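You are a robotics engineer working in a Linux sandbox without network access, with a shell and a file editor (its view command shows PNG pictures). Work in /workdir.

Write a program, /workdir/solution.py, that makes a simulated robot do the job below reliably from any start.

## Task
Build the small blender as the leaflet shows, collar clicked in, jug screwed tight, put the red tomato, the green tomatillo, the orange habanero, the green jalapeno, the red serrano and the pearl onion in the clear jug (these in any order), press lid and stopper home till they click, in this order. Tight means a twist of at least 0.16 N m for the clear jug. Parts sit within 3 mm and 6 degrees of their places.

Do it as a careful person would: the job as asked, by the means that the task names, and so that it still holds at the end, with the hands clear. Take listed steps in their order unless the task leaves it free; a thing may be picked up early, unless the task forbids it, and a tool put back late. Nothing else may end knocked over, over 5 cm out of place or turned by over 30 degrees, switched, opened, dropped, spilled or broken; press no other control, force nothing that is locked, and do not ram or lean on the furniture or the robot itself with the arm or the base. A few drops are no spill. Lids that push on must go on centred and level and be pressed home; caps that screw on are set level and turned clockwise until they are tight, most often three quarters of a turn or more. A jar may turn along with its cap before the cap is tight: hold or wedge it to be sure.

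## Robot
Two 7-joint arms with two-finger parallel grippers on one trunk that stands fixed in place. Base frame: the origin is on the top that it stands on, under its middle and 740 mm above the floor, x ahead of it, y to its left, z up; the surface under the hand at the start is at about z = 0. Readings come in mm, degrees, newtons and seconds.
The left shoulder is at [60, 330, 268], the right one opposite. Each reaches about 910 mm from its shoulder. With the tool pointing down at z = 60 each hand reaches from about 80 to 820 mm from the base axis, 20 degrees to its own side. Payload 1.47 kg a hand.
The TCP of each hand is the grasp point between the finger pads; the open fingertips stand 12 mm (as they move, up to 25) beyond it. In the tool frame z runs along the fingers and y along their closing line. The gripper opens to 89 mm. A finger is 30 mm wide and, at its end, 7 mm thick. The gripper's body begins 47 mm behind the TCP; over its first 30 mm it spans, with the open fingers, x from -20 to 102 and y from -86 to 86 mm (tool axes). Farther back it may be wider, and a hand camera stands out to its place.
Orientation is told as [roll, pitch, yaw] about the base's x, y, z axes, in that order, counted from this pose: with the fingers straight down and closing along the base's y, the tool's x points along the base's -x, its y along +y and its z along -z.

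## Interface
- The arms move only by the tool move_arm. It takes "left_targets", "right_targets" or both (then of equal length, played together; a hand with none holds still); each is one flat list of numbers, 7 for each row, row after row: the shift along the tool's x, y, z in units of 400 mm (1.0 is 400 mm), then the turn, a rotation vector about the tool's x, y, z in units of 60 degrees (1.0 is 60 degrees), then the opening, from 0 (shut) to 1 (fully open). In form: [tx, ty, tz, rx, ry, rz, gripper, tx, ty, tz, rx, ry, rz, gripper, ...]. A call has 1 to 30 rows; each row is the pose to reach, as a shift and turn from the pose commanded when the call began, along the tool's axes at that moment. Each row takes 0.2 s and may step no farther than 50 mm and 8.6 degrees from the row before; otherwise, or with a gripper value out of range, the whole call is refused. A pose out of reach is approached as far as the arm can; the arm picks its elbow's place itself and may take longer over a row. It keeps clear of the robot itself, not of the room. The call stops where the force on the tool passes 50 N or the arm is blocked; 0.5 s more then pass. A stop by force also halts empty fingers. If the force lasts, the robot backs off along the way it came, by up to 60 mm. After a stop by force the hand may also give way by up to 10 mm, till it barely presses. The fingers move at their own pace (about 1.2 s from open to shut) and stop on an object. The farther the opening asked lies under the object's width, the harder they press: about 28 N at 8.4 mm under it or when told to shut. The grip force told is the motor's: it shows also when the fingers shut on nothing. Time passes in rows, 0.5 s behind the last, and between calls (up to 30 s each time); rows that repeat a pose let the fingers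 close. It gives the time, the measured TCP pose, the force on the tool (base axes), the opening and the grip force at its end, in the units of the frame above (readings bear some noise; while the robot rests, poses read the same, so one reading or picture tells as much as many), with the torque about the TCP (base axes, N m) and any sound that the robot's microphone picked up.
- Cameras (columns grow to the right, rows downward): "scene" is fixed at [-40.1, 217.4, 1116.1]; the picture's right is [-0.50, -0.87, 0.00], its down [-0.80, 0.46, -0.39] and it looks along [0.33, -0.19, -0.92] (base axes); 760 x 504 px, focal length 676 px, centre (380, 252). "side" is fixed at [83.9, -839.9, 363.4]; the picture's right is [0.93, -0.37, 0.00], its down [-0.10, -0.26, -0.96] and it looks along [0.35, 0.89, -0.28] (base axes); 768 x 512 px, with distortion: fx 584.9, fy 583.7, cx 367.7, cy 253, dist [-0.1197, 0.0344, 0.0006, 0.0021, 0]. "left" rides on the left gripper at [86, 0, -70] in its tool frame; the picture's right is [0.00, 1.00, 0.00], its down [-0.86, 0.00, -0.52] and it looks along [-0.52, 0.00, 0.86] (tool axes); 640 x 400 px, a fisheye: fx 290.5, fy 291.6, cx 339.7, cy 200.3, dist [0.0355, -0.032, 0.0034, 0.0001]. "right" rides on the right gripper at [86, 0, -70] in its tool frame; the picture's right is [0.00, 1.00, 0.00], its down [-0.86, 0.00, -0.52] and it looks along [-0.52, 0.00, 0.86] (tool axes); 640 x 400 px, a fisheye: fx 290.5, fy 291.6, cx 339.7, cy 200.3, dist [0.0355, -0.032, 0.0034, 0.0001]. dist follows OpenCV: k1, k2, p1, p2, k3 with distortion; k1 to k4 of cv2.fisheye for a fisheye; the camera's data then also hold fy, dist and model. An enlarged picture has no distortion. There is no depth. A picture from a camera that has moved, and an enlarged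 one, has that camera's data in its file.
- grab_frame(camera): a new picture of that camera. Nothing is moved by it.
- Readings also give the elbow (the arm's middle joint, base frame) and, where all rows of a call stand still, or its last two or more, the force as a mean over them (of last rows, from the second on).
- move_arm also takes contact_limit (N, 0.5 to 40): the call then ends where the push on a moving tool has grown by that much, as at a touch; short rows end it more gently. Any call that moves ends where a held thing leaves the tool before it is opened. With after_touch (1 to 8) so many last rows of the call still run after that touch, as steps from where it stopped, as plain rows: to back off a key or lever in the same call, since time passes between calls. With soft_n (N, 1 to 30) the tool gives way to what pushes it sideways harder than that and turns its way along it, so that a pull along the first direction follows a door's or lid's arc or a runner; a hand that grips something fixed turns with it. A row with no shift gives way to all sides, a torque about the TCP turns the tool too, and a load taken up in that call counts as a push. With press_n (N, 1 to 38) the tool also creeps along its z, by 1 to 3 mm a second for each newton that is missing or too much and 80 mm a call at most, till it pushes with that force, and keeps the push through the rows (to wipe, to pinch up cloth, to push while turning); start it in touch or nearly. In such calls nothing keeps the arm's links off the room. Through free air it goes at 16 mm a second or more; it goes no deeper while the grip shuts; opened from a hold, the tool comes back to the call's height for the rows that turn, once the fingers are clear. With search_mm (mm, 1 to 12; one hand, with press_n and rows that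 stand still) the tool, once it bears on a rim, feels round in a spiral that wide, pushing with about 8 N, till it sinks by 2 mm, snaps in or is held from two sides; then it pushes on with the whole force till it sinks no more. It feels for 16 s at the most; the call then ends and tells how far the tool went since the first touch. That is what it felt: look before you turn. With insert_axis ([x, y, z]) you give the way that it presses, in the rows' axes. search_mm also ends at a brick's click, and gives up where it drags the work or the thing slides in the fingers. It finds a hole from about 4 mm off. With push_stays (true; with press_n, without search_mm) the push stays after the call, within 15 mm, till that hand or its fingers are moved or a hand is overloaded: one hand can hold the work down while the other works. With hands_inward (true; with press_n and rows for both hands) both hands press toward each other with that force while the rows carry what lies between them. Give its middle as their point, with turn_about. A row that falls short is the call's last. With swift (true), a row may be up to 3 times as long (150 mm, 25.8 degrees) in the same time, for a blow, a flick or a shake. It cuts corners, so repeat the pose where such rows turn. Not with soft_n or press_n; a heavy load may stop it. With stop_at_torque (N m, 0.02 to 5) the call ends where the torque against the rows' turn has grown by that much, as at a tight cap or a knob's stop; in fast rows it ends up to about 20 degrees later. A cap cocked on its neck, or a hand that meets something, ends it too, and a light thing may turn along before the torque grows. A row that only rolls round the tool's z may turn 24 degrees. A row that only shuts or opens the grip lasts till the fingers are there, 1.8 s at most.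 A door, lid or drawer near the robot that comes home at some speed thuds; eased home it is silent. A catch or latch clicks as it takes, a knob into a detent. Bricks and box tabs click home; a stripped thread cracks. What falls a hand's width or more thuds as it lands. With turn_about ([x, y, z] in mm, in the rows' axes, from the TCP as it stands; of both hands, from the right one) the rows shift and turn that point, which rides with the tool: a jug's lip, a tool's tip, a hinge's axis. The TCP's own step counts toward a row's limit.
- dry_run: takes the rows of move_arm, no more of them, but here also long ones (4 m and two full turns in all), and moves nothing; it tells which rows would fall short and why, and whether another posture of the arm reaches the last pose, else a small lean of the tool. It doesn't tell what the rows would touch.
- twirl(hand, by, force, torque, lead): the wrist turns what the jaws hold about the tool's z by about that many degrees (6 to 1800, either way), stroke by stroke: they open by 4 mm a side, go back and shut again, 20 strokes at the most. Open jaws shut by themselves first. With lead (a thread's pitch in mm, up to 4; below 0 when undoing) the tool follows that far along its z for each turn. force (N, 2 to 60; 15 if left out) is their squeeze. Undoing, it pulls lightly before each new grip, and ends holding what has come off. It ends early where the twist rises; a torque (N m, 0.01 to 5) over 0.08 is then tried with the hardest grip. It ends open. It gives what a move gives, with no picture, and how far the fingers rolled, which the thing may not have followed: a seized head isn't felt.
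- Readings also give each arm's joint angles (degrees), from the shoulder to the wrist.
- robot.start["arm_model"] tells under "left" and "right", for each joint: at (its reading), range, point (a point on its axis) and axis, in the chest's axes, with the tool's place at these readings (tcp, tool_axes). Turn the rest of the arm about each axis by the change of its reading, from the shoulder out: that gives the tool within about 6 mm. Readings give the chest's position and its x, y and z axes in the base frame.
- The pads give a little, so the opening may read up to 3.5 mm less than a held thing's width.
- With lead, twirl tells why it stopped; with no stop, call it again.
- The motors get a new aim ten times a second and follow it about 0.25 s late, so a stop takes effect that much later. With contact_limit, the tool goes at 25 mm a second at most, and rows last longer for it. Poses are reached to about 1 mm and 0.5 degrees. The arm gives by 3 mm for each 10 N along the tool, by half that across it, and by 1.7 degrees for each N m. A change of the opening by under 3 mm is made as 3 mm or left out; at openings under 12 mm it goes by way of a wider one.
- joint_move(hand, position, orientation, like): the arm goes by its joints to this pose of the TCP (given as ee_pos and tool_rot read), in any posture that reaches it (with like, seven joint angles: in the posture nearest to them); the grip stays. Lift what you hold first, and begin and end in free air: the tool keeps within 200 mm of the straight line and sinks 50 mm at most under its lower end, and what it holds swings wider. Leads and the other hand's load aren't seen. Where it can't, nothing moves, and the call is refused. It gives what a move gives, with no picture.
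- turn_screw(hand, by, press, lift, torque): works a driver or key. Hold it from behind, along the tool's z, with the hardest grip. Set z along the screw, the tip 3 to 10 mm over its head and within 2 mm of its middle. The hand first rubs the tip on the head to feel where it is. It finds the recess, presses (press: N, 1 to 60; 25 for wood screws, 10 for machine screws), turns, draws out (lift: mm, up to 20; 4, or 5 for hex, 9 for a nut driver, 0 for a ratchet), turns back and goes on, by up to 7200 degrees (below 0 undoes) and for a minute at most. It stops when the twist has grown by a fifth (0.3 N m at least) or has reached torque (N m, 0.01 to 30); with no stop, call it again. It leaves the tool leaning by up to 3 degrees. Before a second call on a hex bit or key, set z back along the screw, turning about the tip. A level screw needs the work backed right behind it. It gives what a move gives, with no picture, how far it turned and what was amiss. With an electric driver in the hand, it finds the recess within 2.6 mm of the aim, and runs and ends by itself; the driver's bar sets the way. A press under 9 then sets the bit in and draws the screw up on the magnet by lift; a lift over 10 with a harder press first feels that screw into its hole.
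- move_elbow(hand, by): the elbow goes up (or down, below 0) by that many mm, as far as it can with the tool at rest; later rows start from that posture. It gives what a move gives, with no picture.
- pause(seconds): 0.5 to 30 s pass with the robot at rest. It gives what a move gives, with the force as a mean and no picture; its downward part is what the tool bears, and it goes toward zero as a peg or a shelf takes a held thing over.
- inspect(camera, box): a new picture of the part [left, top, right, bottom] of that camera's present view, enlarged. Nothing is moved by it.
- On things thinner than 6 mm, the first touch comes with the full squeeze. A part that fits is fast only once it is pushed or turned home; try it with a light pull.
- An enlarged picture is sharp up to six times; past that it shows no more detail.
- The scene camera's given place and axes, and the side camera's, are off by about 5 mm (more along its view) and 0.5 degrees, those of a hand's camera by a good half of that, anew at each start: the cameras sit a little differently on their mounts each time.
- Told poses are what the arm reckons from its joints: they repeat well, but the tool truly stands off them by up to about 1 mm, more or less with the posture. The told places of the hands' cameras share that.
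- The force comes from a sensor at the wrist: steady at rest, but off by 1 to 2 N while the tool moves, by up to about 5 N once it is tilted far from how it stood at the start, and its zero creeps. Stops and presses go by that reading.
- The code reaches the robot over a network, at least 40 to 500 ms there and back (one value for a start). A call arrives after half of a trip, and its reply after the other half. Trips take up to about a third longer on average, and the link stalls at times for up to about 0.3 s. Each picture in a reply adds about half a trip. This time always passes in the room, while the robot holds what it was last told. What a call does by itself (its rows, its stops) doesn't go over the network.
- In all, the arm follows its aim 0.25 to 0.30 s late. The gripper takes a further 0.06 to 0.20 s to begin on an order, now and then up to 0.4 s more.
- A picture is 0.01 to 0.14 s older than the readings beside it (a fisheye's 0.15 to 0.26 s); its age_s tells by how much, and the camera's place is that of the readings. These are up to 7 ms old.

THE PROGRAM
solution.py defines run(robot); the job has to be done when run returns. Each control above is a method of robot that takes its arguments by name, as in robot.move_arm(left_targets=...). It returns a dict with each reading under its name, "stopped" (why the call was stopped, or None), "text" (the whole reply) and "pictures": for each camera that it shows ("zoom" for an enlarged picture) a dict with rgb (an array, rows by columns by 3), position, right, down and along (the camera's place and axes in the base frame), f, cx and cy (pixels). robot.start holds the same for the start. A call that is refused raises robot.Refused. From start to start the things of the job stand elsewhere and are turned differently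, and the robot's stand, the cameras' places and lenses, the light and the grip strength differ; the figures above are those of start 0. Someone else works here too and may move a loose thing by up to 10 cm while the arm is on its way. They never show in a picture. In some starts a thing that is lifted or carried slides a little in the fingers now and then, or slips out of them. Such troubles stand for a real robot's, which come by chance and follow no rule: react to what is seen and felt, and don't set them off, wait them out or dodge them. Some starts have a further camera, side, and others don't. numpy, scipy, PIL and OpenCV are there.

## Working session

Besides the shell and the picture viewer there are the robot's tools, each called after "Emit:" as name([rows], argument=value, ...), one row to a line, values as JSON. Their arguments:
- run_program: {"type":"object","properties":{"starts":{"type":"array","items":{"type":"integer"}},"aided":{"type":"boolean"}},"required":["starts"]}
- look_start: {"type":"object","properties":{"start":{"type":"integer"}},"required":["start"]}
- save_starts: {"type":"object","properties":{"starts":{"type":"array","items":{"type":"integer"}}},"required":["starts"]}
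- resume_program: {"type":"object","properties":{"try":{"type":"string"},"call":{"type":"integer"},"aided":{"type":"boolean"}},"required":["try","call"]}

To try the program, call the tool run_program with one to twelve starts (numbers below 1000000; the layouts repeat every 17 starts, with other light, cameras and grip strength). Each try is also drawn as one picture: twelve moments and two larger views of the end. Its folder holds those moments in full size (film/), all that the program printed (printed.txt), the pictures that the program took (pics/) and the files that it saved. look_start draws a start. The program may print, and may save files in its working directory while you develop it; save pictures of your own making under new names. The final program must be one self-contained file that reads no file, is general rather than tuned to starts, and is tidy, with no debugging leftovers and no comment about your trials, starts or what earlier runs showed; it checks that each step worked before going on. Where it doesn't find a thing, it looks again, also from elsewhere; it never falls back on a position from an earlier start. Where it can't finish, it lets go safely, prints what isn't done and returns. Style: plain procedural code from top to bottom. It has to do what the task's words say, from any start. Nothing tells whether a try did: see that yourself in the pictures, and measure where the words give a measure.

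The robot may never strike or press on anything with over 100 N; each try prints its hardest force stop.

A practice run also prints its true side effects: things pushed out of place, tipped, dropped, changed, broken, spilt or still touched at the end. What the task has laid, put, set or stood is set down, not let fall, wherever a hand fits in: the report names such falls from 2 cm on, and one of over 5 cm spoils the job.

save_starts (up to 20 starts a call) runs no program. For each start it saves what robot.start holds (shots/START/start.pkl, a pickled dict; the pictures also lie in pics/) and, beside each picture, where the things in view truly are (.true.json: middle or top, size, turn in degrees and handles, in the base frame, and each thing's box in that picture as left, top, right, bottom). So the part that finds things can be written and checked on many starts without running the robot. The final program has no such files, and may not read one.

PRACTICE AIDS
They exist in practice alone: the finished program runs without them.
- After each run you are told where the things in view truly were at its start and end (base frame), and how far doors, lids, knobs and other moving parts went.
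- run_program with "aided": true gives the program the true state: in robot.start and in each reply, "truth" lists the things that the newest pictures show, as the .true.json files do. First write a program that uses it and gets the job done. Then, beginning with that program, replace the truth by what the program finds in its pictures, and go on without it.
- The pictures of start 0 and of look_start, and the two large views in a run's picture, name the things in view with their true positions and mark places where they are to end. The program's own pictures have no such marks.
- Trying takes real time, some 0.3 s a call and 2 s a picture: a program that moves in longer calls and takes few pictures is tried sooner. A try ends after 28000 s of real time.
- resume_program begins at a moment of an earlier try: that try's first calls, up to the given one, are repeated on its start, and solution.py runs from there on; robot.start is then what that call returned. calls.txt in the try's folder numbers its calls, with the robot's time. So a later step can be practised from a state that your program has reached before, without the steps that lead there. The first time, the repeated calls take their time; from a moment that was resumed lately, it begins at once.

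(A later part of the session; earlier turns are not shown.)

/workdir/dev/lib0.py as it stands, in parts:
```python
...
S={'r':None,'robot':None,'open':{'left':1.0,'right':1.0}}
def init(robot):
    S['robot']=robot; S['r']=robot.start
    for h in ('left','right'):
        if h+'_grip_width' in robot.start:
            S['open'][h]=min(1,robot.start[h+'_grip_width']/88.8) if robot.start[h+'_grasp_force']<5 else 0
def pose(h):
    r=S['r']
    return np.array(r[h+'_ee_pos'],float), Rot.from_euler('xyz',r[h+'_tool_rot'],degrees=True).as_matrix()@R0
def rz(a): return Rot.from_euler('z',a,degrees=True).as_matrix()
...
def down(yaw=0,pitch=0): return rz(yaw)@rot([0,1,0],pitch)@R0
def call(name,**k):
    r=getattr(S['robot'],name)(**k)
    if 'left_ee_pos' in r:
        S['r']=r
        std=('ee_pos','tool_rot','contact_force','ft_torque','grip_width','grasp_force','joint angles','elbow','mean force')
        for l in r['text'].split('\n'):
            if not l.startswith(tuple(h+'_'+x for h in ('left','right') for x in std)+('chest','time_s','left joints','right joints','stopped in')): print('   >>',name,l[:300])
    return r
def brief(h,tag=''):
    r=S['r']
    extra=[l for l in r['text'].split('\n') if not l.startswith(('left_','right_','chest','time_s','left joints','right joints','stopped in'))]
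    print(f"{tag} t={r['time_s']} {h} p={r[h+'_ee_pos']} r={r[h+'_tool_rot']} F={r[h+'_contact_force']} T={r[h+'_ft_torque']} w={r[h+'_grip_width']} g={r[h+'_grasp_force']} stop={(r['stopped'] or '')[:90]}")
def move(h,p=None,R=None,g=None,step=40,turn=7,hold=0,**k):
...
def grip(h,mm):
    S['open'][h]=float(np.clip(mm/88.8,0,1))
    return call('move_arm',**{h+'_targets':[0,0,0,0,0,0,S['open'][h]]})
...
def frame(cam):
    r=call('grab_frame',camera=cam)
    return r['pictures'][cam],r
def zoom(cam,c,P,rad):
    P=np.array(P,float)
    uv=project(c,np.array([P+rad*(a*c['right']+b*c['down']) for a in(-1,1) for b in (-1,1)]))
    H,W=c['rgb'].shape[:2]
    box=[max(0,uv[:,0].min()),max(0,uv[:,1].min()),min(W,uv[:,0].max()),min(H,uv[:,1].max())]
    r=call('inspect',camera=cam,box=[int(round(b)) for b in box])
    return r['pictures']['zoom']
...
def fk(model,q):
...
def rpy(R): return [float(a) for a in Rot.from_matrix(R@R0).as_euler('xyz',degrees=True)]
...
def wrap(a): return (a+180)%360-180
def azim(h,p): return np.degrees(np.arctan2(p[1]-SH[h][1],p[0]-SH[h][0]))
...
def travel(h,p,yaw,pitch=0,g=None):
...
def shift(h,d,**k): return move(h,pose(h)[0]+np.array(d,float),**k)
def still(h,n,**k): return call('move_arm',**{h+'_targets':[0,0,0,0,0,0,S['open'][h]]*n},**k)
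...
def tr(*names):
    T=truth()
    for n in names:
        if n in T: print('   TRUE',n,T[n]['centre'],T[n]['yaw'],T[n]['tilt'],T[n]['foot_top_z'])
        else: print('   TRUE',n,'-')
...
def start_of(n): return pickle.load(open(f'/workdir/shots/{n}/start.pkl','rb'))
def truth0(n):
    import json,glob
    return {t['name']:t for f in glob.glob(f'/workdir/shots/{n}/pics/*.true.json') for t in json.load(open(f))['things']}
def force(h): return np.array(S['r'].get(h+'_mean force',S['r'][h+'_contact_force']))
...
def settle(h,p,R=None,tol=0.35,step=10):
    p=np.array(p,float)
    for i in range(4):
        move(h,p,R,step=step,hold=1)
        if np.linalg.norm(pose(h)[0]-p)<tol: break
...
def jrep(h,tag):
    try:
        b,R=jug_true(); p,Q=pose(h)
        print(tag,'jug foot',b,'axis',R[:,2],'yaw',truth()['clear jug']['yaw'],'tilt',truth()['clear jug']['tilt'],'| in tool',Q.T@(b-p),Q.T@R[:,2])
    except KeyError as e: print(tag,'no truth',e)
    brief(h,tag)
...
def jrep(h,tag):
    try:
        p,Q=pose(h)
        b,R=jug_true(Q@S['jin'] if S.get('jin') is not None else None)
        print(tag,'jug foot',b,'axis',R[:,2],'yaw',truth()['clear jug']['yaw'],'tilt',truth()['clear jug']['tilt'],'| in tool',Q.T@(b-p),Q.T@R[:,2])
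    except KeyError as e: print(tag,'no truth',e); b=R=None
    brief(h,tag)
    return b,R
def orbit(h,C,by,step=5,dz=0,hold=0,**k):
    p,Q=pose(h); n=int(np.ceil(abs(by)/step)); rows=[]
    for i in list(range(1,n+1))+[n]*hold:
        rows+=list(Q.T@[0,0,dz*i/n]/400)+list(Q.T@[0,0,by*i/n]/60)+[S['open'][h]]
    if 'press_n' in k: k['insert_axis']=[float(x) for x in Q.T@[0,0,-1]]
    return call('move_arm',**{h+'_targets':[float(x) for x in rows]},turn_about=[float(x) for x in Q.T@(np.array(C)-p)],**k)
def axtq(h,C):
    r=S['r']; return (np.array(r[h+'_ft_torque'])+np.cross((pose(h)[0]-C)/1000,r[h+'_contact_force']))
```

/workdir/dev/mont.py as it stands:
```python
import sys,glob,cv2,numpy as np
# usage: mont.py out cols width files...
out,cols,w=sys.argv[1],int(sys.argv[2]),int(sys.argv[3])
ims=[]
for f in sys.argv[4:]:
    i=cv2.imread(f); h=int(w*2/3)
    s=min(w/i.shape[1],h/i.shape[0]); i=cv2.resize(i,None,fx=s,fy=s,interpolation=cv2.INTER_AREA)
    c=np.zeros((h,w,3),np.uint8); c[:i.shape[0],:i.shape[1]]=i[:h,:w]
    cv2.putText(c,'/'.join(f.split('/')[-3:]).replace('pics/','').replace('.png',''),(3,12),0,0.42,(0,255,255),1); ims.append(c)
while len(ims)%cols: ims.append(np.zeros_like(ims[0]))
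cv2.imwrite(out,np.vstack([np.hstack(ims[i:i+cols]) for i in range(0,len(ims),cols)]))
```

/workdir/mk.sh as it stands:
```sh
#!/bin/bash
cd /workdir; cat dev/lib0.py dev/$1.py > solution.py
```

```bash
cd /workdir && cat > dev/k3.py <<'EOF'
import sys; sys.path.insert(0,'/workdir/dev')
from lib0 import *
for s in (0,1,5,9):
  st=start_of(s)
  for h in ('left','right'):
    m=st['arm_model'][h]
    p,R,pts,ax=fk(m,np.zeros(7))
    print(s,h,m['at'],st[h+'_ee_pos'],st[h+'_tool_rot'],st['chest position'],st[h+'_elbow'])
    if s<2: print(m['range']);print(p,R.ravel()); print(pts.T); print(ax.T)
EOF
python3 dev/k3.py
```

```text
0 left [81.83, -49.17, -43.98, 123.85, -32.05, 95.14, -133.47] [381.7, 261.3, 337.1] [0.2, -0.1, 0.1] [0.1, -0.0, 268.0] [68.1, 530.0, 487.9]
[[-175.0, 175.0], [-116.0, 118.0], [-175.0, 175.0], [-3.0, 181.0], [-175.0, 175.0], [-95.0, 178.0], [-175.0, 175.0]]
[ -40.96  329.94 1150.39] [-1. -0. -0.  0. -1. -0. -0. -0.  1.]
[[  60.     60.     59.99  112.51   35.05   35.05  -40.92]
 [ 330.    330.    330.01  329.99  330.    330.    330.01]
 [ 268.    268.    561.06  561.05  903.61  903.61 1000.59]]
[[ 0.  0.  0.  0. -0.  0.  0.]
 [ 0.  1. -0.  1.  0.  1.  0.]
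 [-1.  0. -1. -0. -1. -0. -1.]]
0 right [47.37, -14.68, -9.0, 106.85, -2.25, 87.59, -141.18] [380.4, -91.8, 381.5] [0.1, 0.0, -0.1] [0.1, -0.0, 268.0] [49.9, -352.8, 565.0]
[[-175.0, 175.0], [-116.0, 118.0], [-175.0, 175.0], [-3.0, 181.0], [-175.0, 175.0], [-95.0, 178.0], [-175.0, 175.0]]
[ -41.06 -329.92 1150.35] [-1.  0. -0. -0. -1. -0. -0. -0.  1.]
[[  60.     60.     60.03  112.48   34.97   34.97  -41.02]
 [-330.   -330.   -329.97 -330.   -330.02 -330.02 -329.99]
 [ 268.    268.    561.06  561.03  903.56  903.56 1000.55]]
[[ 0.  0. -0. -0. -0. -0. -0.]
 [ 0.  1.  0.  1.  0.  1. -0.]
 [ 1.  0.  1. -0.  1. -0.  1.]]
1 left [25.98, 17.45, 16.03, 81.33, -4.78, 81.91, -137.95] [496.6, -22.6, 313.6] [0.0, 0.0, 0.1] [0.1, 0.1, 268.1] [176.0, 257.1, 532.1]
[[-175.0, 175.0], [-116.0, 118.0], [-175.0, 175.0], [-3.0, 181.0], [-175.0, 175.0], [-95.0, 178.0], [-175.0, 175.0]]
[ -40.93  330.01 1150.31] [-1. -0.  0.  0. -1. -0.  0. -0.  1.]
[[  60.     60.     60.02  112.49   35.     35.    -40.94]
 [ 330.    330.    330.    330.    330.01  330.01  330.  ]
 [ 268.    268.    560.99  561.01  903.54  903.54 1000.51]]
[[ 0.  0. -0. -0. -0. -0. -0.]
 [ 0.  1.  0.  1. -0.  1.  0.]
 [-1.  0. -1. -0. -1.  0. -1.]]
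1 right [-76.07, -15.42, -7.85, 120.15, -2.18, 75.15, 96.85] [94.9, -728.9, 304.7] [0.0, 0.0, 0.1] [0.1, 0.1, 268.1] [46.0, -305.0, 564.1]
[[-175.0, 175.0], [-116.0, 118.0], [-175.0, 175.0], [-3.0, 181.0], [-175.0, 175.0], [-95.0, 178.0], [-175.0, 175.0]]
[ -40.91 -329.93 1150.29] [-1. -0.  0.  0. -1. -0.  0. -0.  1.]
[[  60.     60.     60.04  112.54   35.08   35.08  -40.88]
 [-330.   -330.   -329.95 -329.97 -329.96 -329.96 -329.96]
 [ 268.    268.    561.04  561.01  903.5   903.5  1000.49]]
[[ 0.  0.  0.  0.  0.  0.  0.]
 [ 0.  1. -0.  1. -0.  1. -0.]
 [ 1.  0.  1. -0.  1.  0.  1.]]
5 left [53.61, -3.07, 2.22, 95.31, 0.11, 87.74, -124.15] [316.8, -49.2, 380.5] [0.0, 0.0, 0.1] [0.2, -0.0, 268.1] [80.0, 298.9, 563.2]
5 right [-69.72, -21.35, 41.8, 109.34, 14.07, 86.97, 149.3] [441.3, -451.0, 365.6] [0.0, 0.0, 0.0] [0.2, -0.0, 268.1] [68.9, -252.0, 555.1]
9 left [38.78, -0.34, 6.52, 92.02, 0.05, 88.27, -134.67] [391.6, -5.3, 382.1] [0.0, 0.0, 0.1] [0.3, -0.0, 267.9] [95.0, 294.0, 560.8]
9 right [-83.97, -14.02, -4.03, 105.66, -0.94, 88.41, 92.13] [69.1, -730.3, 385.6] [0.1, 0.0, 0.0] [0.3, -0.0, 267.9] [53.9, -310.1, 565.1]
```

```bash
cd /workdir && cat >> dev/lib0.py <<'EOF'
def turnm(ax,a):
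    x,y,z=ax; c,s=np.cos(a),np.sin(a); t=1-c
    return np.array([[c+x*x*t,x*y*t-z*s,x*z*t+y*s],[x*y*t+z*s,c+y*y*t,y*z*t-x*s],[x*z*t-y*s,y*z*t+x*s,c+z*z*t]])
ARM={}
def load_arms(st):
    for h in ('left','right'):
        m=st['arm_model'][h]; p,R,pts,ax=fk(m,np.zeros(7)); ARM[h]=dict(p=p,R=R,pts=pts,ax=ax,rng=np.array(m['range']))
def fkq(h,q):
    m=ARM[h]; R=np.eye(3); t=np.zeros(3); pts=np.empty((7,3)); axes=np.empty((7,3))
    for i in range(7):
        p=m['pts'][i]; pts[i]=R@p+t; axes[i]=R@m['ax'][i]
        R=R@turnm(m['ax'][i],np.radians(q[i])); t=pts[i]-R@p
    return R@m['p']+t,R@m['R'],pts,axes
def ik(h,p,R,q,pull=0.0,n=40):
    q=np.array(q,float); lo,hi=ARM[h]['rng'].T
    for it in range(n):
        p0,R0_,pts,ax=fkq(h,q)
        e=np.r_[p-p0,Rot.from_matrix(R@R0_.T).as_rotvec()*200]
        err=np.linalg.norm(e)
        if err<0.3 and (not pull or it>12): break
        J=np.vstack([np.cross(ax,p0-pts).T,ax.T*200])
        Ji=J.T@np.linalg.inv(J@J.T+np.eye(6)*100)
        dq=Ji@(e*min(1,150/max(err,1e-9)))
        if pull and it<n-10: dq+=(np.eye(7)-np.linalg.pinv(J)@J)@np.radians(-q*[0,0,1,0,0.3,0,0.1])*pull
        q=np.clip(q+np.degrees(dq),lo+4,hi-4)
    return q,err
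def seed(h,p,R):
    s=1 if h=='right' else -1; a=azim(h,p); yaw=np.degrees(np.arctan2(-R[0,1],R[1,1]))
    return np.array([s*a,10,0,100,0,70,np.clip(s*wrap(a+180-yaw),-160,160)])
def joints(h): return np.array(S['r'][h+'_joint angles'])
def jmove(h,p,R,q=None):
    p=np.array(p,float)
    if q is None: q,err=ik(h,p,R,seed(h,p,R),0.3); print('ik',q,err)
    r=call('joint_move',hand=h,position=[float(x) for x in p],orientation=rpy(R),like=[float(x) for x in q]); brief(h,'jmove'); print('   q',joints(h))
    return r
EOF
cat > dev/e20.py <<'EOF'
def run(robot):
    init(robot); h='left'; side=start_of(1)['pictures']['side']; load_arms(start_of(1))
    M=np.array([401.6,-173,112])
    p,Q=pose(h); S['jin']=Q.T@rz(-47); S['open'][h]=0
    print(joints(h),joints('right'))
    grip(h,30); still(h,5); jrep(h,'open')
    shift(h,pose(h)[1]@[0,0,-70]); jrep(h,'away'); print(joints(h))
    shift(h,[0,0,80]); print(joints(h))
    jmove(h,[350,300,380],down(170))
    h='right'; az=azim(h,M); print(az)
    def pinch(phi,sg):
        u=rz(phi)@[1,0,0]; z=-(np.array([0,0,1])*np.cos(np.radians(5))+u*np.sin(np.radians(5))); x=sg*np.cross([0,0,1],u)
        return M+u*49.8+[0,0,145-2],np.array([x,np.cross(z,x),z]).T
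    yaw=az+180+140; P,R=pinch(yaw+90,1); print(rpy(R),yaw)
    grip(h,30); jmove(h,P+[0,0,120],R); frame('right')
    settle(h,P,R,step=20); print(joints(h)); grip(h,0); brief(h,'grip'); tr('clear jug'); still(h,3); print('   tq',axtq(h,M),force(h))
    for i in range(14):
        r=orbit(h,M,-20,step=4,hold=2,press_n=2,soft_n=2,stop_at_torque=0.2); brief(h,f'turn{i}'); tr('clear jug','red gasket','teal motor unit'); print('   tq',axtq(h,M),joints(h))
        if r['stopped']: break
EOF
./mk.sh e20
```

```text
(no output)
```

Emit:
resume_program(try="024_start1", call=133, aided=true)

```text
start 1: the program ran to its end; ended at 253 s after 28 calls; force stops 0; side effects: mini jug is still touched; picture: runs/026_start1/film.png
truly, at the start (base frame, mm): teal motor unit middle [402.0, -176.0, 52.0], turned 10.0 degrees; steel rotor middle [468.0, 58.0, 27.0], turned 179.0 degrees; red gasket middle [295.0, 72.0, 18.0], turned -89.0 degrees; black jug collar middle [203.0, 32.0, 10.0], turned -56.0 degrees; clear jug middle [456.0, 194.0, 44.0], turned -78.0 degrees; red tomato middle [264.0, -424.0, 26.0], turned 103.0 degrees; mini jug top [494.0, 225.0, 50.0], turned -78.0 degrees; green tomatillo middle [232.0, -488.0, 23.0], turned 103.0 degrees; orange habanero middle [326.0, -455.0, 23.0], turned 103.0 degrees; green jalapeno middle [399.0, -491.0, 16.0], turned 161.0 degrees; red serrano middle [368.0, -555.0, 14.0], turned 142.0 degrees; pearl onion middle [295.0, -519.0, 24.0], turned 63.0 degrees; teal jug lid middle [214.0, -603.0, 22.0], turned -117.0 degrees; black lid stopper middle [339.0, -644.0, 20.0], turned -117.0 degrees; blender leaflet middle [630.0, -158.0, 133.0], turned -90.0 degrees; yellow prep board middle [376.0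, 88.0, 10.0], turned -89.0 degrees
truly, at the end (base frame, mm): teal motor unit middle [399.0, -173.0, 52.0], turned 6.0 degrees; steel rotor middle [399.0, -170.0, 105.0], turned -126.0 degrees; red gasket middle [398.0, -169.0, 102.0], turned -63.0 degrees; black jug collar middle [399.0, -169.0, 102.0], turned 4.0 degrees; clear jug middle [416.0, -156.0, 179.0], turned 38.0 degrees; red tomato middle [264.0, -424.0, 26.0], turned 103.0 degrees; mini jug top [399.0, -169.0, 136.0], turned 38.0 degrees; green tomatillo middle [232.0, -488.0, 23.0], turned 103.0 degrees; orange habanero middle [326.0, -455.0, 23.0], turned 103.0 degrees; green jalapeno middle [399.0, -491.0, 16.0], turned 161.0 degrees; red serrano middle [368.0, -555.0, 14.0], turned 142.0 degrees; pearl onion middle [295.0, -519.0, 24.0], turned 63.0 degrees; teal jug lid middle [214.0, -603.0, 22.0], turned -117.0 degrees; black lid stopper middle [339.0, -644.0, 20.0], turned -117.0 degrees; blender leaflet middle [630.0, -158.0, 133.0], turned -90.0 degrees; yellow prep board middle [376.0, 88.0, 10.0], turned -89.0 degrees
tq [0.21 0.11 0.04] [ 11.8 -23.2   2.4 136.    6.2  66.    6.4]
turn8 t=240.2 right p=[387.3, -220.9, 251.9] r=[-4.9, 0.5, 165.4] F=[-1.4, -1.4, 2.8] T=[0.13, 0.01, 0.09] w=6.0 g=27.5 stop=
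   TRUE clear jug [387.0, -156.0, 181.0] 132.0 0 [106.0, 255.0]
   TRUE red gasket [400.0, -173.0, 103.0] -58.0 3 [100.0, 106.0]
   TRUE teal motor unit [402.0, -176.0, 52.0] 10.0 0 [0.0, 103.0]
   tq [ 0.19 -0.15  0.04] [  8.7 -27.9   6.4 139.9   7.7  65.3  25.9]
turn9 t=242.4 right p=[371.7, -213.1, 251.6] r=[-4.9, 0.6, 145.3] F=[-0.6, -1.0, 0.5] T=[0.12, -0.01, 0.06] w=6.0 g=27.9 stop=
   TRUE clear jug [393.0, -152.0, 180.0] 112.0 0 [106.0, 255.0]
   TRUE red gasket [400.0, -173.0, 103.0] -58.0 2 [100.0, 106.0]
   TRUE teal motor unit [402.0, -176.0, 52.0] 10.0 0 [0.0, 103.0]
   tq [ 0.24 -0.08  0.07] [  5.4 -32.2  11.6 142.8   9.7  65.   46.4]
turn10 t=245.0 right p=[360.0, -200.9, 251.3] r=[-4.8, 0.7, 125.9] F=[-1.4, -1.2, 2.5] T=[0.11, -0.15, 0.07] w=6.0 g=27.6 stop=
   TRUE clear jug [401.0, -151.0, 180.0] 93.0 0 [105.0, 255.0]
   TRUE red gasket [400.0, -173.0, 103.0] -58.0 2 [100.0, 105.0]
   TRUE teal motor unit [402.0, -176.0, 52.0] 10.0 0 [0.0, 103.0]
   tq [ 0.21 -0.24  0.08] [  2.1 -35.1  17.6 144.1  12.   65.4  66.5]
turn11 t=247.2 right p=[352.5, -184.7, 250.9] r=[-4.9, 0.7, 105.7] F=[-0.7, -1.0, 2.2] T=[0.1, -0.07, 0.05] w=6.0 g=27.2 stop=
   TRUE clear jug [408.0, -152.0, 180.0] 73.0 0 [105.0, 254.0]
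   TRUE red gasket [400.0, -173.0, 102.0] -58.0 2 [100.0, 105.0]
   TRUE teal motor unit [402.0, -176.0, 52.0] 10.0 0 [0.0, 103.0]
   tq [ 0.21 -0.06  0.09] [ -1.7 -36.8  24.4 143.9  14.6  66.   87.7]
turn12 t=249.8 right p=[351.9, -167.3, 250.7] r=[-4.8, 0.9, 85.8] F=[-0.2, -1.1, 0.3] T=[0.06, -0.07, 0.1] w=6.0 g=27.2 stop=
   TRUE clear jug [415.0, -155.0, 179.0] 53.0 0 [105.0, 254.0]
   TRUE red gasket [400.0, -173.0, 102.0] -59.0 1 [100.0, 105.0]
   TRUE teal motor unit [402.0, -176.0, 52.0] 10.0 0 [0.0, 103.0]
   tq [ 0.21 -0.08  0.16] [ -6.3 -36.5  31.5 141.7  16.6  67.2 108.7]
turn13 t=252.7 right p=[352.6, -151.1, 250.4] r=[-4.7, 1.1, 68.1] F=[-3.0, -1.8, 0.1] T=[0.12, -0.12, 0.21] w=6.3 g=27.1 stop=stopped in row 6 (right hand): the torque grew by the amount asked; the commanded pose is 
   TRUE clear jug [416.0, -156.0, 179.0] 38.0 0 [104.0, 254.0]
   TRUE red gasket [398.0, -169.0, 102.0] -63.0 1 [100.0, 105.0]
   TRUE teal motor unit [399.0, -173.0, 52.0] 6.0 0 [0.0, 103.0]
   tq [ 0.37 -0.53  0.36] [-11.  -35.6  37.8 138.9  18.2  68.8 127.2]
```

```bash
cd /workdir && cut -c1-220 runs/026_start1/printed.txt | head -90
```

```text
[149.7 -26.3 -94.1 122.4  21.4  30.3  99.6] [-76.  -15.4  -8.  120.1  -2.2  75.1  96.8]
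open jug foot [ 401.52 -172.4   109.  ] axis [ 0. -0.  1.] yaw -47.0 tilt 0 | in tool [102.63  36.42 107.28] [-0.71  0.08 -0.7 ]
open t=197.3 left p=[357.4, -151.8, 253.9] r=[6.7, -44.9, -115.6] F=[0.0, 0.3, -0.4] T=[-0.09, 0.0, 0.0] w=30.3 g=0.0 stop=
away jug foot [ 401.52 -172.4   109.  ] axis [ 0. -0.  1.] yaw -47.0 tilt 0 | in tool [101.45  36.34 176.39] [-0.71  0.08 -0.7 ]
away t=198.7 left p=[371.5, -103.9, 301.7] r=[6.7, -44.9, -115.6] F=[0.1, 0.2, -0.4] T=[-0.07, 0.01, -0.03] w=30.3 g=0.2 stop=
[128.2 -25.3 -77.7 122.6  21.2  40.   99.7]
[122.6 -24.4 -70.  113.2  18.2  50.2 107.4]
ik [  6.15 -34.84  -0.15 123.03  -0.09  91.81  -3.98] 3.6192930573846143e-06
jmove t=203.2 left p=[349.8, 299.6, 379.7] r=[0.0, 0.1, 170.0] F=[-0.1, 0.3, 0.0] T=[-0.03, -0.01, 0.0] w=30.3 g=0.1 stop=
   q [  5.9 -35.    0.  123.2   0.   91.7  -4.1]
24.683600239531884
[-5.0, 0.0, -15.316399760468142] 344.68360023953187
ik [  33.51   -9.48   -1.29  102.37   -3.59   90.79 -132.36] 6.374988867802874e-05
jmove t=210.4 right p=[415.1, -125.2, 374.5] r=[-5.0, 0.0, -15.4] F=[0.0, -0.2, -0.3] T=[0.04, -0.01, 0.0] w=30.9 g=0.0 stop=
   q [  31.7   -9.5    0.3  102.5   -3.3   90.6 -132.6]
[  31.4   -9.6    0.4  122.1   -3.5   71.1 -131.5]
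grip t=218.1 right p=[415.1, -124.0, 255.1] r=[-5.3, -0.2, -15.1] F=[2.6, 1.8, -0.4] T=[0.07, 0.02, 0.15] w=6.0 g=27.2 stop=
   TRUE clear jug [416.0, -189.0, 184.0] -48.0 0 [109.0, 258.0]
   tq [-0.22  0.38  0.06] [ 2.81  1.78 -0.32]
turn0 t=221.8 right p=[430.7, -131.6, 254.9] r=[-5.1, -0.1, -34.5] F=[3.1, 0.0, 0.6] T=[0.01, 0.0, 0.15] w=6.0 g=27.8 stop=
   TRUE clear jug [410.0, -193.0, 183.0] -68.0 0 [109.0, 258.0]
   TRUE red gasket [401.0, -173.0, 104.0] -57.0 6 [99.0, 110.0]
   TRUE teal motor unit [402.0, -176.0, 52.0] 10.0 0 [0.0, 103.0]
   tq [0.03 0.43 0.02] [  29.2   -6.7    0.2  119.    -2.4   72.2 -115.2]
turn1 t=223.9 right p=[443.2, -144.4, 254.6] r=[-5.1, 0.0, -54.7] F=[2.7, 0.3, 1.7] T=[0.02, 0.04, 0.1] w=6.0 g=27.0 stop=
   TRUE clear jug [402.0, -195.0, 183.0] -88.0 0 [108.0, 258.0]
   TRUE red gasket [400.0, -173.0, 104.0] -57.0 6 [99.0, 109.0]
   TRUE teal motor unit [402.0, -176.0, 52.0] 10.0 0 [0.0, 103.0]
   tq [0.03 0.35 0.04] [ 26.8  -5.3  -0.5 117.5  -0.9  72.8 -98.7]
turn2 t=226.1 right p=[450.5, -160.3, 254.1] r=[-5.1, 0.0, -74.6] F=[1.0, -0.6, 2.9] T=[0.06, 0.05, 0.05] w=6.0 g=27.6 stop=
   TRUE clear jug [395.0, -194.0, 183.0] -108.0 0 [108.0, 257.0]
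   TRUE red gasket [400.0, -173.0, 104.0] -57.0 5 [99.0, 109.0]
   TRUE teal motor unit [402.0, -176.0, 52.0] 10.0 0 [0.0, 103.0]
   tq [0.18 0.05 0.01] [ 24.6  -5.2  -1.4 117.5   0.6  72.8 -82.4]
turn3 t=228.3 right p=[452.0, -178.0, 253.6] r=[-5.2, 0.1, -94.6] F=[-0.7, -0.6, 2.4] T=[0.06, 0.1, 0.06] w=6.0 g=26.9 stop=
   TRUE clear jug [388.0, -190.0, 182.0] -128.0 0 [108.0, 257.0]
   TRUE red gasket [400.0, -173.0, 104.0] -57.0 5 [99.0, 108.0]
   TRUE teal motor unit [402.0, -176.0, 52.0] 10.0 0 [0.0, 103.0]
   tq [ 0.13 -0.12  0.03] [ 22.3  -6.6  -2.2 119.1   2.1  72.2 -66. ]
turn4 t=230.6 right p=[446.9, -194.9, 253.3] r=[-5.3, 0.2, -114.5] F=[-1.3, 0.6, 0.7] T=[0.11, 0.16, 0.04] w=6.0 g=27.7 stop=
   TRUE clear jug [383.0, -185.0, 182.0] -148.0 0 [107.0, 257.0]
   TRUE red gasket [400.0, -173.0, 104.0] -57.0 5 [99.0, 108.0]
   TRUE teal motor unit [402.0, -176.0, 52.0] 10.0 0 [0.0, 103.0]
   tq [ 0.01 -0.06  0.04] [ 20.   -9.3  -2.6 122.2   3.4  71.  -49.2]
turn5 t=233.2 right p=[435.9, -208.9, 253.2] r=[-4.8, 0.4, -134.8] F=[-0.2, -0.7, 0.6] T=[0.22, 0.1, 0.05] w=6.0 g=27.9 stop=
   TRUE clear jug [380.0, -177.0, 182.0] -168.0 0 [107.0, 256.0]
   TRUE red gasket [400.0, -173.0, 103.0] -58.0 4 [99.0, 107.0]
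   TRUE teal motor unit [402.0, -176.0, 52.0] 10.0 0 [0.0, 103.0]
   tq [0.3  0.05 0.02] [ 17.5 -13.6  -1.9 126.7   4.2  68.9 -31.2]
turn6 t=235.8 right p=[421.9, -218.4, 252.5] r=[-4.8, 0.4, -154.7] F=[-1.2, -1.5, 2.5] T=[0.22, 0.07, 0.13] w=6.0 g=27.9 stop=
   TRUE clear jug [380.0, -170.0, 181.0] 172.0 0 [107.0, 256.0]
   TRUE red gasket [400.0, -173.0, 103.0] -58.0 4 [99.0, 107.0]
   TRUE teal motor unit [402.0, -176.0, 52.0] 10.0 0 [0.0, 103.0]
   tq [ 0.32 -0.15  0.05] [ 14.8 -18.   -0.3 131.2   5.   67.5 -12.8]
turn7 t=237.9 right p=[404.3, -222.6, 252.5] r=[-4.9, 0.6, -174.8] F=[-0.5, -1.4, 2.5] T=[0.14, 0.19, 0.07] w=6.0 g=27.3 stop=
   TRUE clear jug [382.0, -162.0, 181.0] 152.0 0 [106.0, 256.0]
   TRUE red gasket [400.0, -173.0, 103.0] -58.0 3 [100.0, 107.0]
   TRUE teal motor unit [402.0, -176.0, 52.0] 10.0 0 [0.0, 103.0]
   tq [0.21 0.11 0.04] [ 11.8 -23.2   2.4 136.    6.2  66.    6.4]
turn8 t=240.2 right p=[387.3, -220.9, 251.9] r=[-4.9, 0.5, 165.4] F=[-1.4, -1.4, 2.8] T=[0.13, 0.01, 0.09] w=6.0 g=27.5 stop=
   TRUE clear jug [387.0, -156.0, 181.0] 132.0 0 [106.0, 255.0]
   TRUE red gasket [400.0, -173.0, 103.0] -58.0 3 [100.0, 106.0]
   TRUE teal motor unit [402.0, -176.0, 52.0] 10.0 0 [0.0, 103.0]
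   tq [ 0.19 -0.15  0.04] [  8.7 -27.9   6.4 139.9   7.7  65.3  25.9]
turn9 t=242.4 right p=[371.7, -213.1, 251.6] r=[-4.9, 0.6, 145.3] F=[-0.6, -1.0, 0.5] T=[0.12, -0.01, 0.06] w=6.0 g=27.9 stop=
   TRUE clear jug [393.0, -152.0, 180.0] 112.0 0 [106.0, 255.0]
   TRUE red gasket [400.0, -173.0, 103.0] -58.0 2 [100.0, 106.0]
   TRUE teal motor unit [402.0, -176.0, 52.0] 10.0 0 [0.0, 103.0]
   tq [ 0.24 -0.08  0.07] [  5.4 -32.2  11.6 142.8   9.7  65.   46.4]
turn10 t=245.0 right p=[360.0, -200.9, 251.3] r=[-4.8, 0.7, 125.9] F=[-1.4, -1.2, 2.5] T=[0.11, -0.15, 0.07] w=6.0 g=27.6 stop=
   TRUE clear jug [401.0, -151.0, 180.0] 93.0 0 [105.0, 255.0]
   TRUE red gasket [400.0, -173.0, 103.0] -58.0 2 [100.0, 105.0]
   TRUE teal motor unit [402.0, -176.0, 52.0] 10.0 0 [0.0, 103.0]
   tq [ 0.21 -0.24  0.08] [  2.1 -35.1  17.6 144.1  12.   65.4  66.5]
turn11 t=247.2 right p=[352.5, -184.7, 250.9] r=[-4.9, 0.7, 105.7] F=[-0.7, -1.0, 2.2] T=[0.1, -0.07, 0.05] w=6.0 g=27.2 stop=
   TRUE clear jug [408.0, -152.0, 180.0] 73.0 0 [105.0, 254.0]
   TRUE red gasket [400.0, -173.0, 102.0] -58.0 2 [100.0, 105.0]
   TRUE teal motor unit [402.0, -176.0, 52.0] 10.0 0 [0.0, 103.0]
   tq [ 0.21 -0.06  0.09] [ -1.7 -36.8  24.4 143.9  14.6  66.   87.7]
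turn12 t=249.8 right p=[351.9, -167.3, 250.7] r=[-4.8, 0.9, 85.8] F=[-0.2, -1.1, 0.3] T=[0.06, -0.07, 0.1] w=6.0 g=27.2 stop=
   TRUE clear jug [415.0, -155.0, 179.0] 53.0 0 [105.0, 254.0]
   TRUE red gasket [400.0, -173.0, 102.0] -59.0 1 [100.0, 105.0]
   TRUE teal motor unit [402.0, -176.0, 52.0] 10.0 0 [0.0, 103.0]
   tq [ 0.21 -0.08  0.16] [ -6.3 -36.5  31.5 141.7  16.6  67.2 108.7]
turn13 t=252.7 right p=[352.6, -151.1, 250.4] r=[-4.7, 1.1, 68.1] F=[-3.0, -1.8, 0.1] T=[0.12, -0.12, 0.21] w=6.3 g=27.1 stop=stopped in row 6 (right hand): the torque grew by the amount asked; the commanded pose is 
   TRUE clear jug [416.0, -156.0, 179.0] 38.0 0 [104.0, 254.0]
   TRUE red gasket [398.0, -169.0, 102.0] -63.0 1 [100.0, 105.0]
   TRUE teal motor unit [399.0, -173.0, 52.0] 6.0 0 [0.0, 103.0]
   tq [ 0.37 -0.53  0.36] [-11.  -35.6  37.8 138.9  18.2  68.8 127.2]
```

```bash
cd /workdir && tail -2 runs/026_start1/calls.txt; cat > dev/e21.py <<'EOF'
def run(robot):
    init(robot); side=start_of(1)['pictures']['side']; load_arms(start_of(1)); T=truth0(1)
    h='right'; M=np.array([399,-169.3,112]); S['open'][h]=0
    for i in range(4): still(h,2); print('tq',axtq(h,M))
    grip(h,30); shift(h,[0,0,70]); tr('clear jug')
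    az=azim(h,M)
    for w,pitch,dx in ((42,0,0),(42,15,0),(42,25,-10),(20,0,0),(20,20,-10)):
        R=down(az+180+60,pitch); P=M+[0,0,190]+rz(az+240)@[dx,0,0]
        move(h,P,R,g=w/88.8,hold=2); shift(h,[0,0,-60],step=20); shift(h,[0,0,-80],step=4,contact_limit=1.5); brief(h,f'depth w{w} p{pitch}')
        zoom('side',side,M+[0,0,130],130); move(h,P)
    for n,mode in (('red tomato','hard'),('pearl onion','soft')):
        C=np.array(T[n]['centre']); w=T[n]['size'][0]
        yaw=azim(h,C)+180
        travel(h,C+[0,0,300],yaw,0,g=(w+16)/88.8); move(h,C+[0,0,60]); move(h,C+[0,0,12]); brief(h,n)
        if mode=='hard':
            for ww in (w+3,w,w-3,w-6,0): grip(h,ww); brief(h,f'g{ww}')
        else:
            for ww in (w+2,w-1,w-4): grip(h,ww); brief(h,f'g{ww}')
        shift(h,[0,0,290]); brief(h,'up'); tr(n)
        travel(h,M+[0,0,200],az+180,0)
        if mode=='hard': move(h,M+[0,0,150],hold=1)
        else: shift(h,[0,0,-130],step=4,contact_limit=1.5)
        brief(h,'low'); tr(n); grip(h,w+6); still(h,4); brief(h,'rel'); tr(n); move(h,M+[0,0,200])
    zoom('side',side,M+[0,0,80],100)
EOF
./mk.sh e21
```

```text
160 249.8 s move_arm
161 252.7 s move_arm
```

Emit:
resume_program(try="026_start1", call=161, aided=true)

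```text
start 1: the program crashed; ended at 288 s after 33 calls; force stops 0; side effects: none; picture: runs/027_start1/film.png
truly, at the start (base frame, mm): teal motor unit middle [402.0, -176.0, 52.0], turned 10.0 degrees; steel rotor middle [468.0, 58.0, 27.0], turned 179.0 degrees; red gasket middle [295.0, 72.0, 18.0], turned -89.0 degrees; black jug collar middle [203.0, 32.0, 10.0], turned -56.0 degrees; clear jug middle [456.0, 194.0, 44.0], turned -78.0 degrees; red tomato middle [264.0, -424.0, 26.0], turned 103.0 degrees; mini jug top [494.0, 225.0, 50.0], turned -78.0 degrees; green tomatillo middle [232.0, -488.0, 23.0], turned 103.0 degrees; orange habanero middle [326.0, -455.0, 23.0], turned 103.0 degrees; green jalapeno middle [399.0, -491.0, 16.0], turned 161.0 degrees; red serrano middle [368.0, -555.0, 14.0], turned 142.0 degrees; pearl onion middle [295.0, -519.0, 24.0], turned 63.0 degrees; teal jug lid middle [214.0, -603.0, 22.0], turned -117.0 degrees; black lid stopper middle [339.0, -644.0, 20.0], turned -117.0 degrees; blender leaflet middle [630.0, -158.0, 133.0], turned -90.0 degrees; yellow prep board middle [376.0, 88.0, 10.0], turned -89.0 degrees
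truly, at the end (base frame, mm): teal motor unit middle [399.0, -173.0, 52.0], turned 6.0 degrees; steel rotor middle [399.0, -170.0, 105.0], turned -126.0 degrees; red gasket middle [398.0, -169.0, 102.0], turned -63.0 degrees; black jug collar middle [399.0, -169.0, 102.0], turned 4.0 degrees; clear jug middle [416.0, -156.0, 179.0], turned 38.0 degrees; red tomato middle [264.0, -424.0, 26.0], turned 103.0 degrees; mini jug top [399.0, -169.0, 136.0], turned 38.0 degrees; green tomatillo middle [232.0, -488.0, 23.0], turned 103.0 degrees; orange habanero middle [326.0, -455.0, 23.0], turned 103.0 degrees; green jalapeno middle [399.0, -491.0, 16.0], turned 161.0 degrees; red serrano middle [368.0, -555.0, 14.0], turned 142.0 degrees; pearl onion middle [295.0, -519.0, 24.0], turned 63.0 degrees; teal jug lid middle [214.0, -603.0, 22.0], turned -117.0 degrees; black lid stopper middle [339.0, -644.0, 20.0], turned -117.0 degrees; blender leaflet middle [630.0, -158.0, 133.0], turned -90.0 degrees; striped tortilla cloth middle [330.0, 358.0, 18.0], its own corners [[436.0, 322.0, 4.0], [384.0, 402.0, 7.0], [282.0, 331.0, 8.0], [367.0, 354.0, 22.0]], 19% lying open
 short by 1.0 mm and 6.0 degrees)
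   >> move_arm right hand out of reach, approached as far as the arm can: row 1 (row 1: the arm would meet the robot's body; short by 15.0 mm and 0.0 degrees)
   >> move_arm right hand out of reach, approached as far as the arm can: row 1 (row 1: the arm would meet the robot's body; short by 4.0 mm and 0.0 degrees)
depth w20 p0 t=280.0 right p=[391.7, -166.3, 299.1] r=[-1.7, -1.5, -42.8] F=[0.0, -0.3, 0.2] T=[0.05, -0.01, 0.0] w=20.1 g=0.2 stop=
   >> move_arm right hand out of reach, approached as far as the arm can: row 1 (row 1: the arm would meet the robot's body; short by 8.0 mm and 0.0 degrees)
   >> move_arm right hand out of reach, approached as far as the arm can: row 1 (row 1: the arm would meet the robot's body; short by 1.0 mm and 6.0 degrees)
   >> move_arm right hand out of reach, approached as far as the arm can: row 1 (row 1: the arm would meet the robot's body; short by 15.0 mm and 0.0 degrees)
   >> move_arm right hand out of reach, approached as far as the arm can: row 1 (row 1: the arm would meet the robot's body; short by 4.0 mm and 0.0 degrees)
depth w20 p20 t=284.3 right p=[391.7, -166.3, 299.1] r=[-1.7, -1.5, -42.8] F=[0.0, -0.4, -0.1] T=[0.07, 0.0, 0.0] w=20.1 g=0.0 stop=
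   >> move_arm right hand out of reach, approached as far as the arm can: row 1 (row 1: the arm would meet the robot's body; short by 11.0 mm and 0.0 degrees)
   >> move_arm right hand out of reach, approached as far as the arm can: row 1 (row 1: the arm would meet the robot's body; short by 15.0 mm and 7.0 degrees)
Traceback (most recent call last):
  File "solution.py", line 248, in run
    travel(h,C+[0,0,300],yaw,0,g=(w+16)/88.8); move(h,C+[0,0,60]); move(h,C+[0,0,12]); brief(h,n)
    ~~~~~~^^^^^^^^^^^^^^^^^^^^^^^^^^^^^^^^^^^
  File "solution.py", line 118, in travel
    return follow(h,P,g)
  File "solution.py", line 99, in follow
    r=call('move_arm',**{h+'_targets':[float(x) for x in rows]},**k)
  File "solution.py", line 19, in call
    r=getattr(S['robot'],name)(**k)
Refused: targets must be a list of 7 to 210 entries
```

```bash
cd /workdir && cut -c1-200 runs/027_start1/printed.txt | head -16;  python3 dev/mont.py my/a.png 3 640 runs/027_start1/pics/*_zoom.png
```

```text
tq [ 0.25 -0.5   0.31]
tq [ 0.39 -0.5   0.34]
tq [ 0.28 -0.49  0.33]
tq [ 0.32 -0.52  0.34]
   TRUE clear jug [416.0, -156.0, 179.0] 38.0 0 [104.0, 254.0]
   >> move_arm right hand out of reach, approached as far as the arm can: row 17 (row 17: the arm would meet the robot's body; short by 1.0 mm and 4.0 degrees)
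   >> move_arm right hand out of reach, approached as far as the arm can: row 1 (row 1: the arm would meet the robot's body; short by 4.0 mm and 0.0 degrees)
   >> move_arm right hand out of reach, approached as far as the arm can: row 1 (row 1: the arm would meet the robot's body; short by 3.0 mm and 0.0 degrees)
depth w42 p0 t=266.4 right p=[384.4, -163.4, 296.8] r=[-1.6, -1.6, -42.7] F=[-0.1, -0.6, -0.1] T=[0.09, -0.01, 0.0] w=42.0 g=0.1 stop=
   >> move_arm right hand out of reach, approached as far as the arm can: row 1 (row 1: the arm would meet the robot's body; short by 8.0 mm and 0.0 degrees)
   >> move_arm right hand out of reach, approached as far as the arm can: row 1 (row 1: the arm would meet the robot's body; short by 1.0 mm and 7.0 degrees)
   >> move_arm right hand out of reach, approached as far as the arm can: row 1 (row 1: the arm would meet the robot's body; short by 15.0 mm and 0.0 degrees)
   >> move_arm right hand out of reach, approached as far as the arm can: row 1 (row 1: the arm would meet the robot's body; short by 4.0 mm and 0.0 degrees)
depth w42 p15 t=270.7 right p=[391.7, -166.3, 299.1] r=[-1.7, -1.5, -42.8] F=[-0.3, -0.4, -0.2] T=[0.07, -0.04, -0.01] w=42.0 g=0.0 stop=
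   >> move_arm right hand out of reach, approached as far as the arm can: row 1 (row 1: the arm would meet the robot's body; short by 8.0 mm and 0.0 degrees)
   >> move_arm right hand out of reach, approached as far as the arm can: row 1 (row 1: the arm would meet the robot's body; short by 1.0 mm and 6.0 degrees)
```

View /workdir/my/a.png

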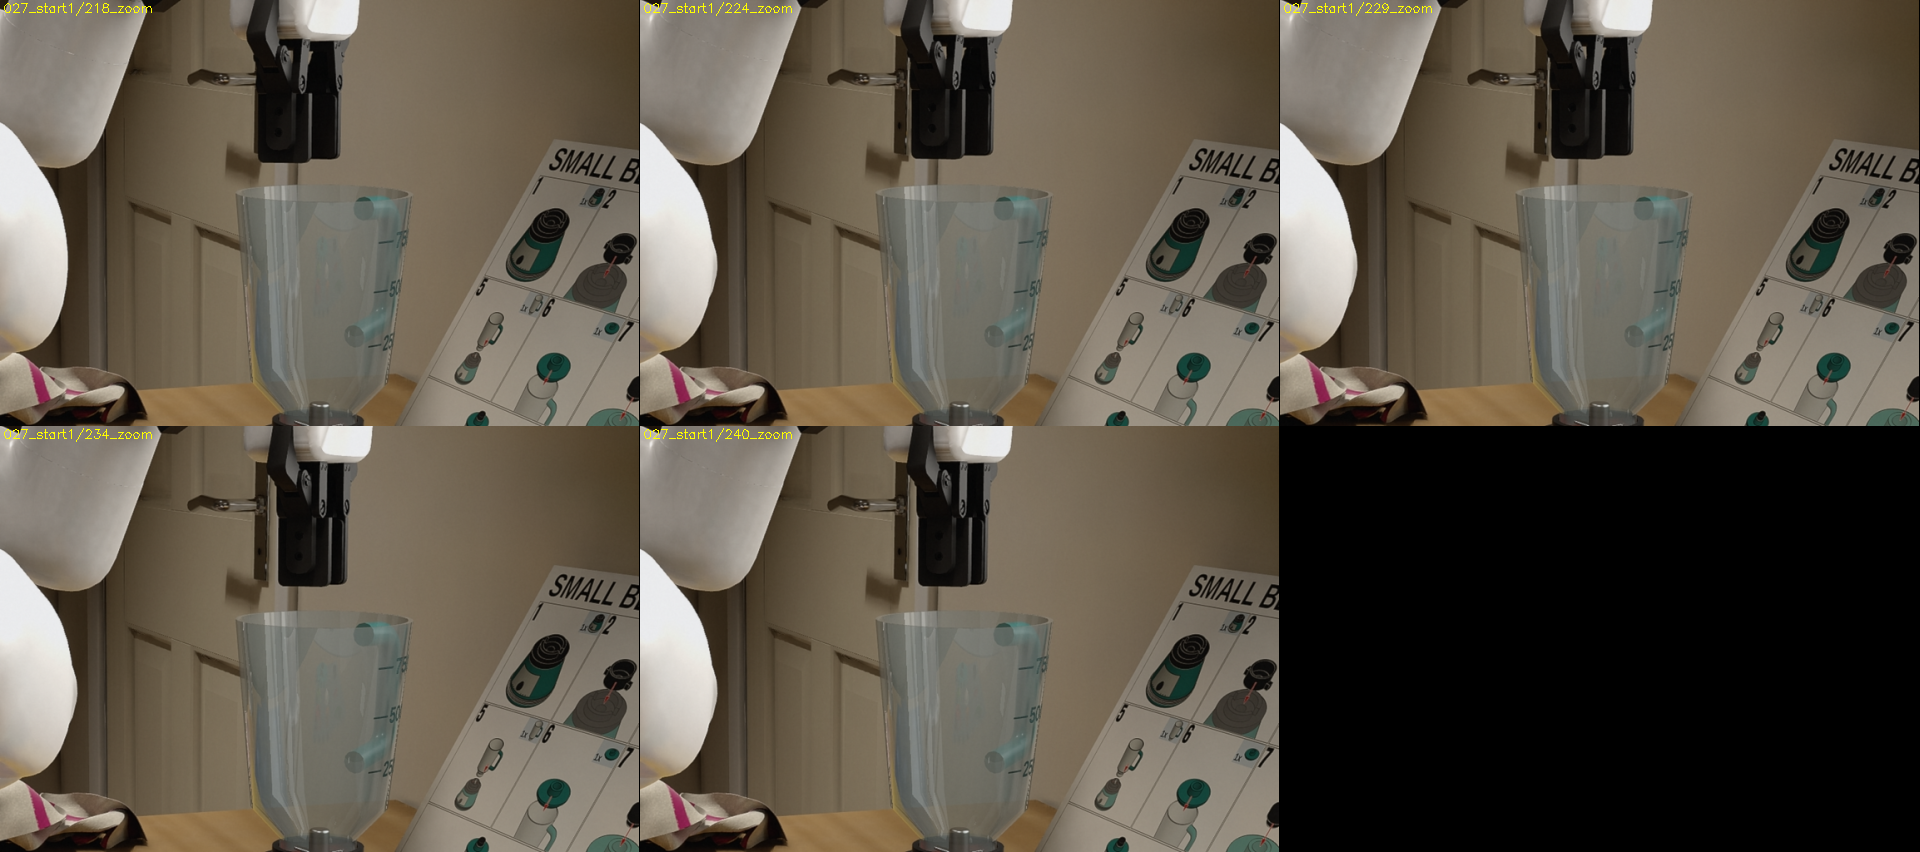

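```bash
cd /workdir && python3 - <<'EOF'
s=open('/workdir/dev/e21.py').read()
s=s.replace("    az=azim(h,M)\n","    az=azim(h,M); shift(h,[0,0,40]); jmove(h,M+[0,0,230],down(az+240))\n")
s=s.replace("for i in range(4): still(h,2); print('tq',axtq(h,M))","")
s=s.replace("brief(h,n)","brief(h,n); print(joints(h))")
open('/workdir/dev/e21.py','w').write(s)
EOF
./mk.sh e21
```

```text
(no output)
```

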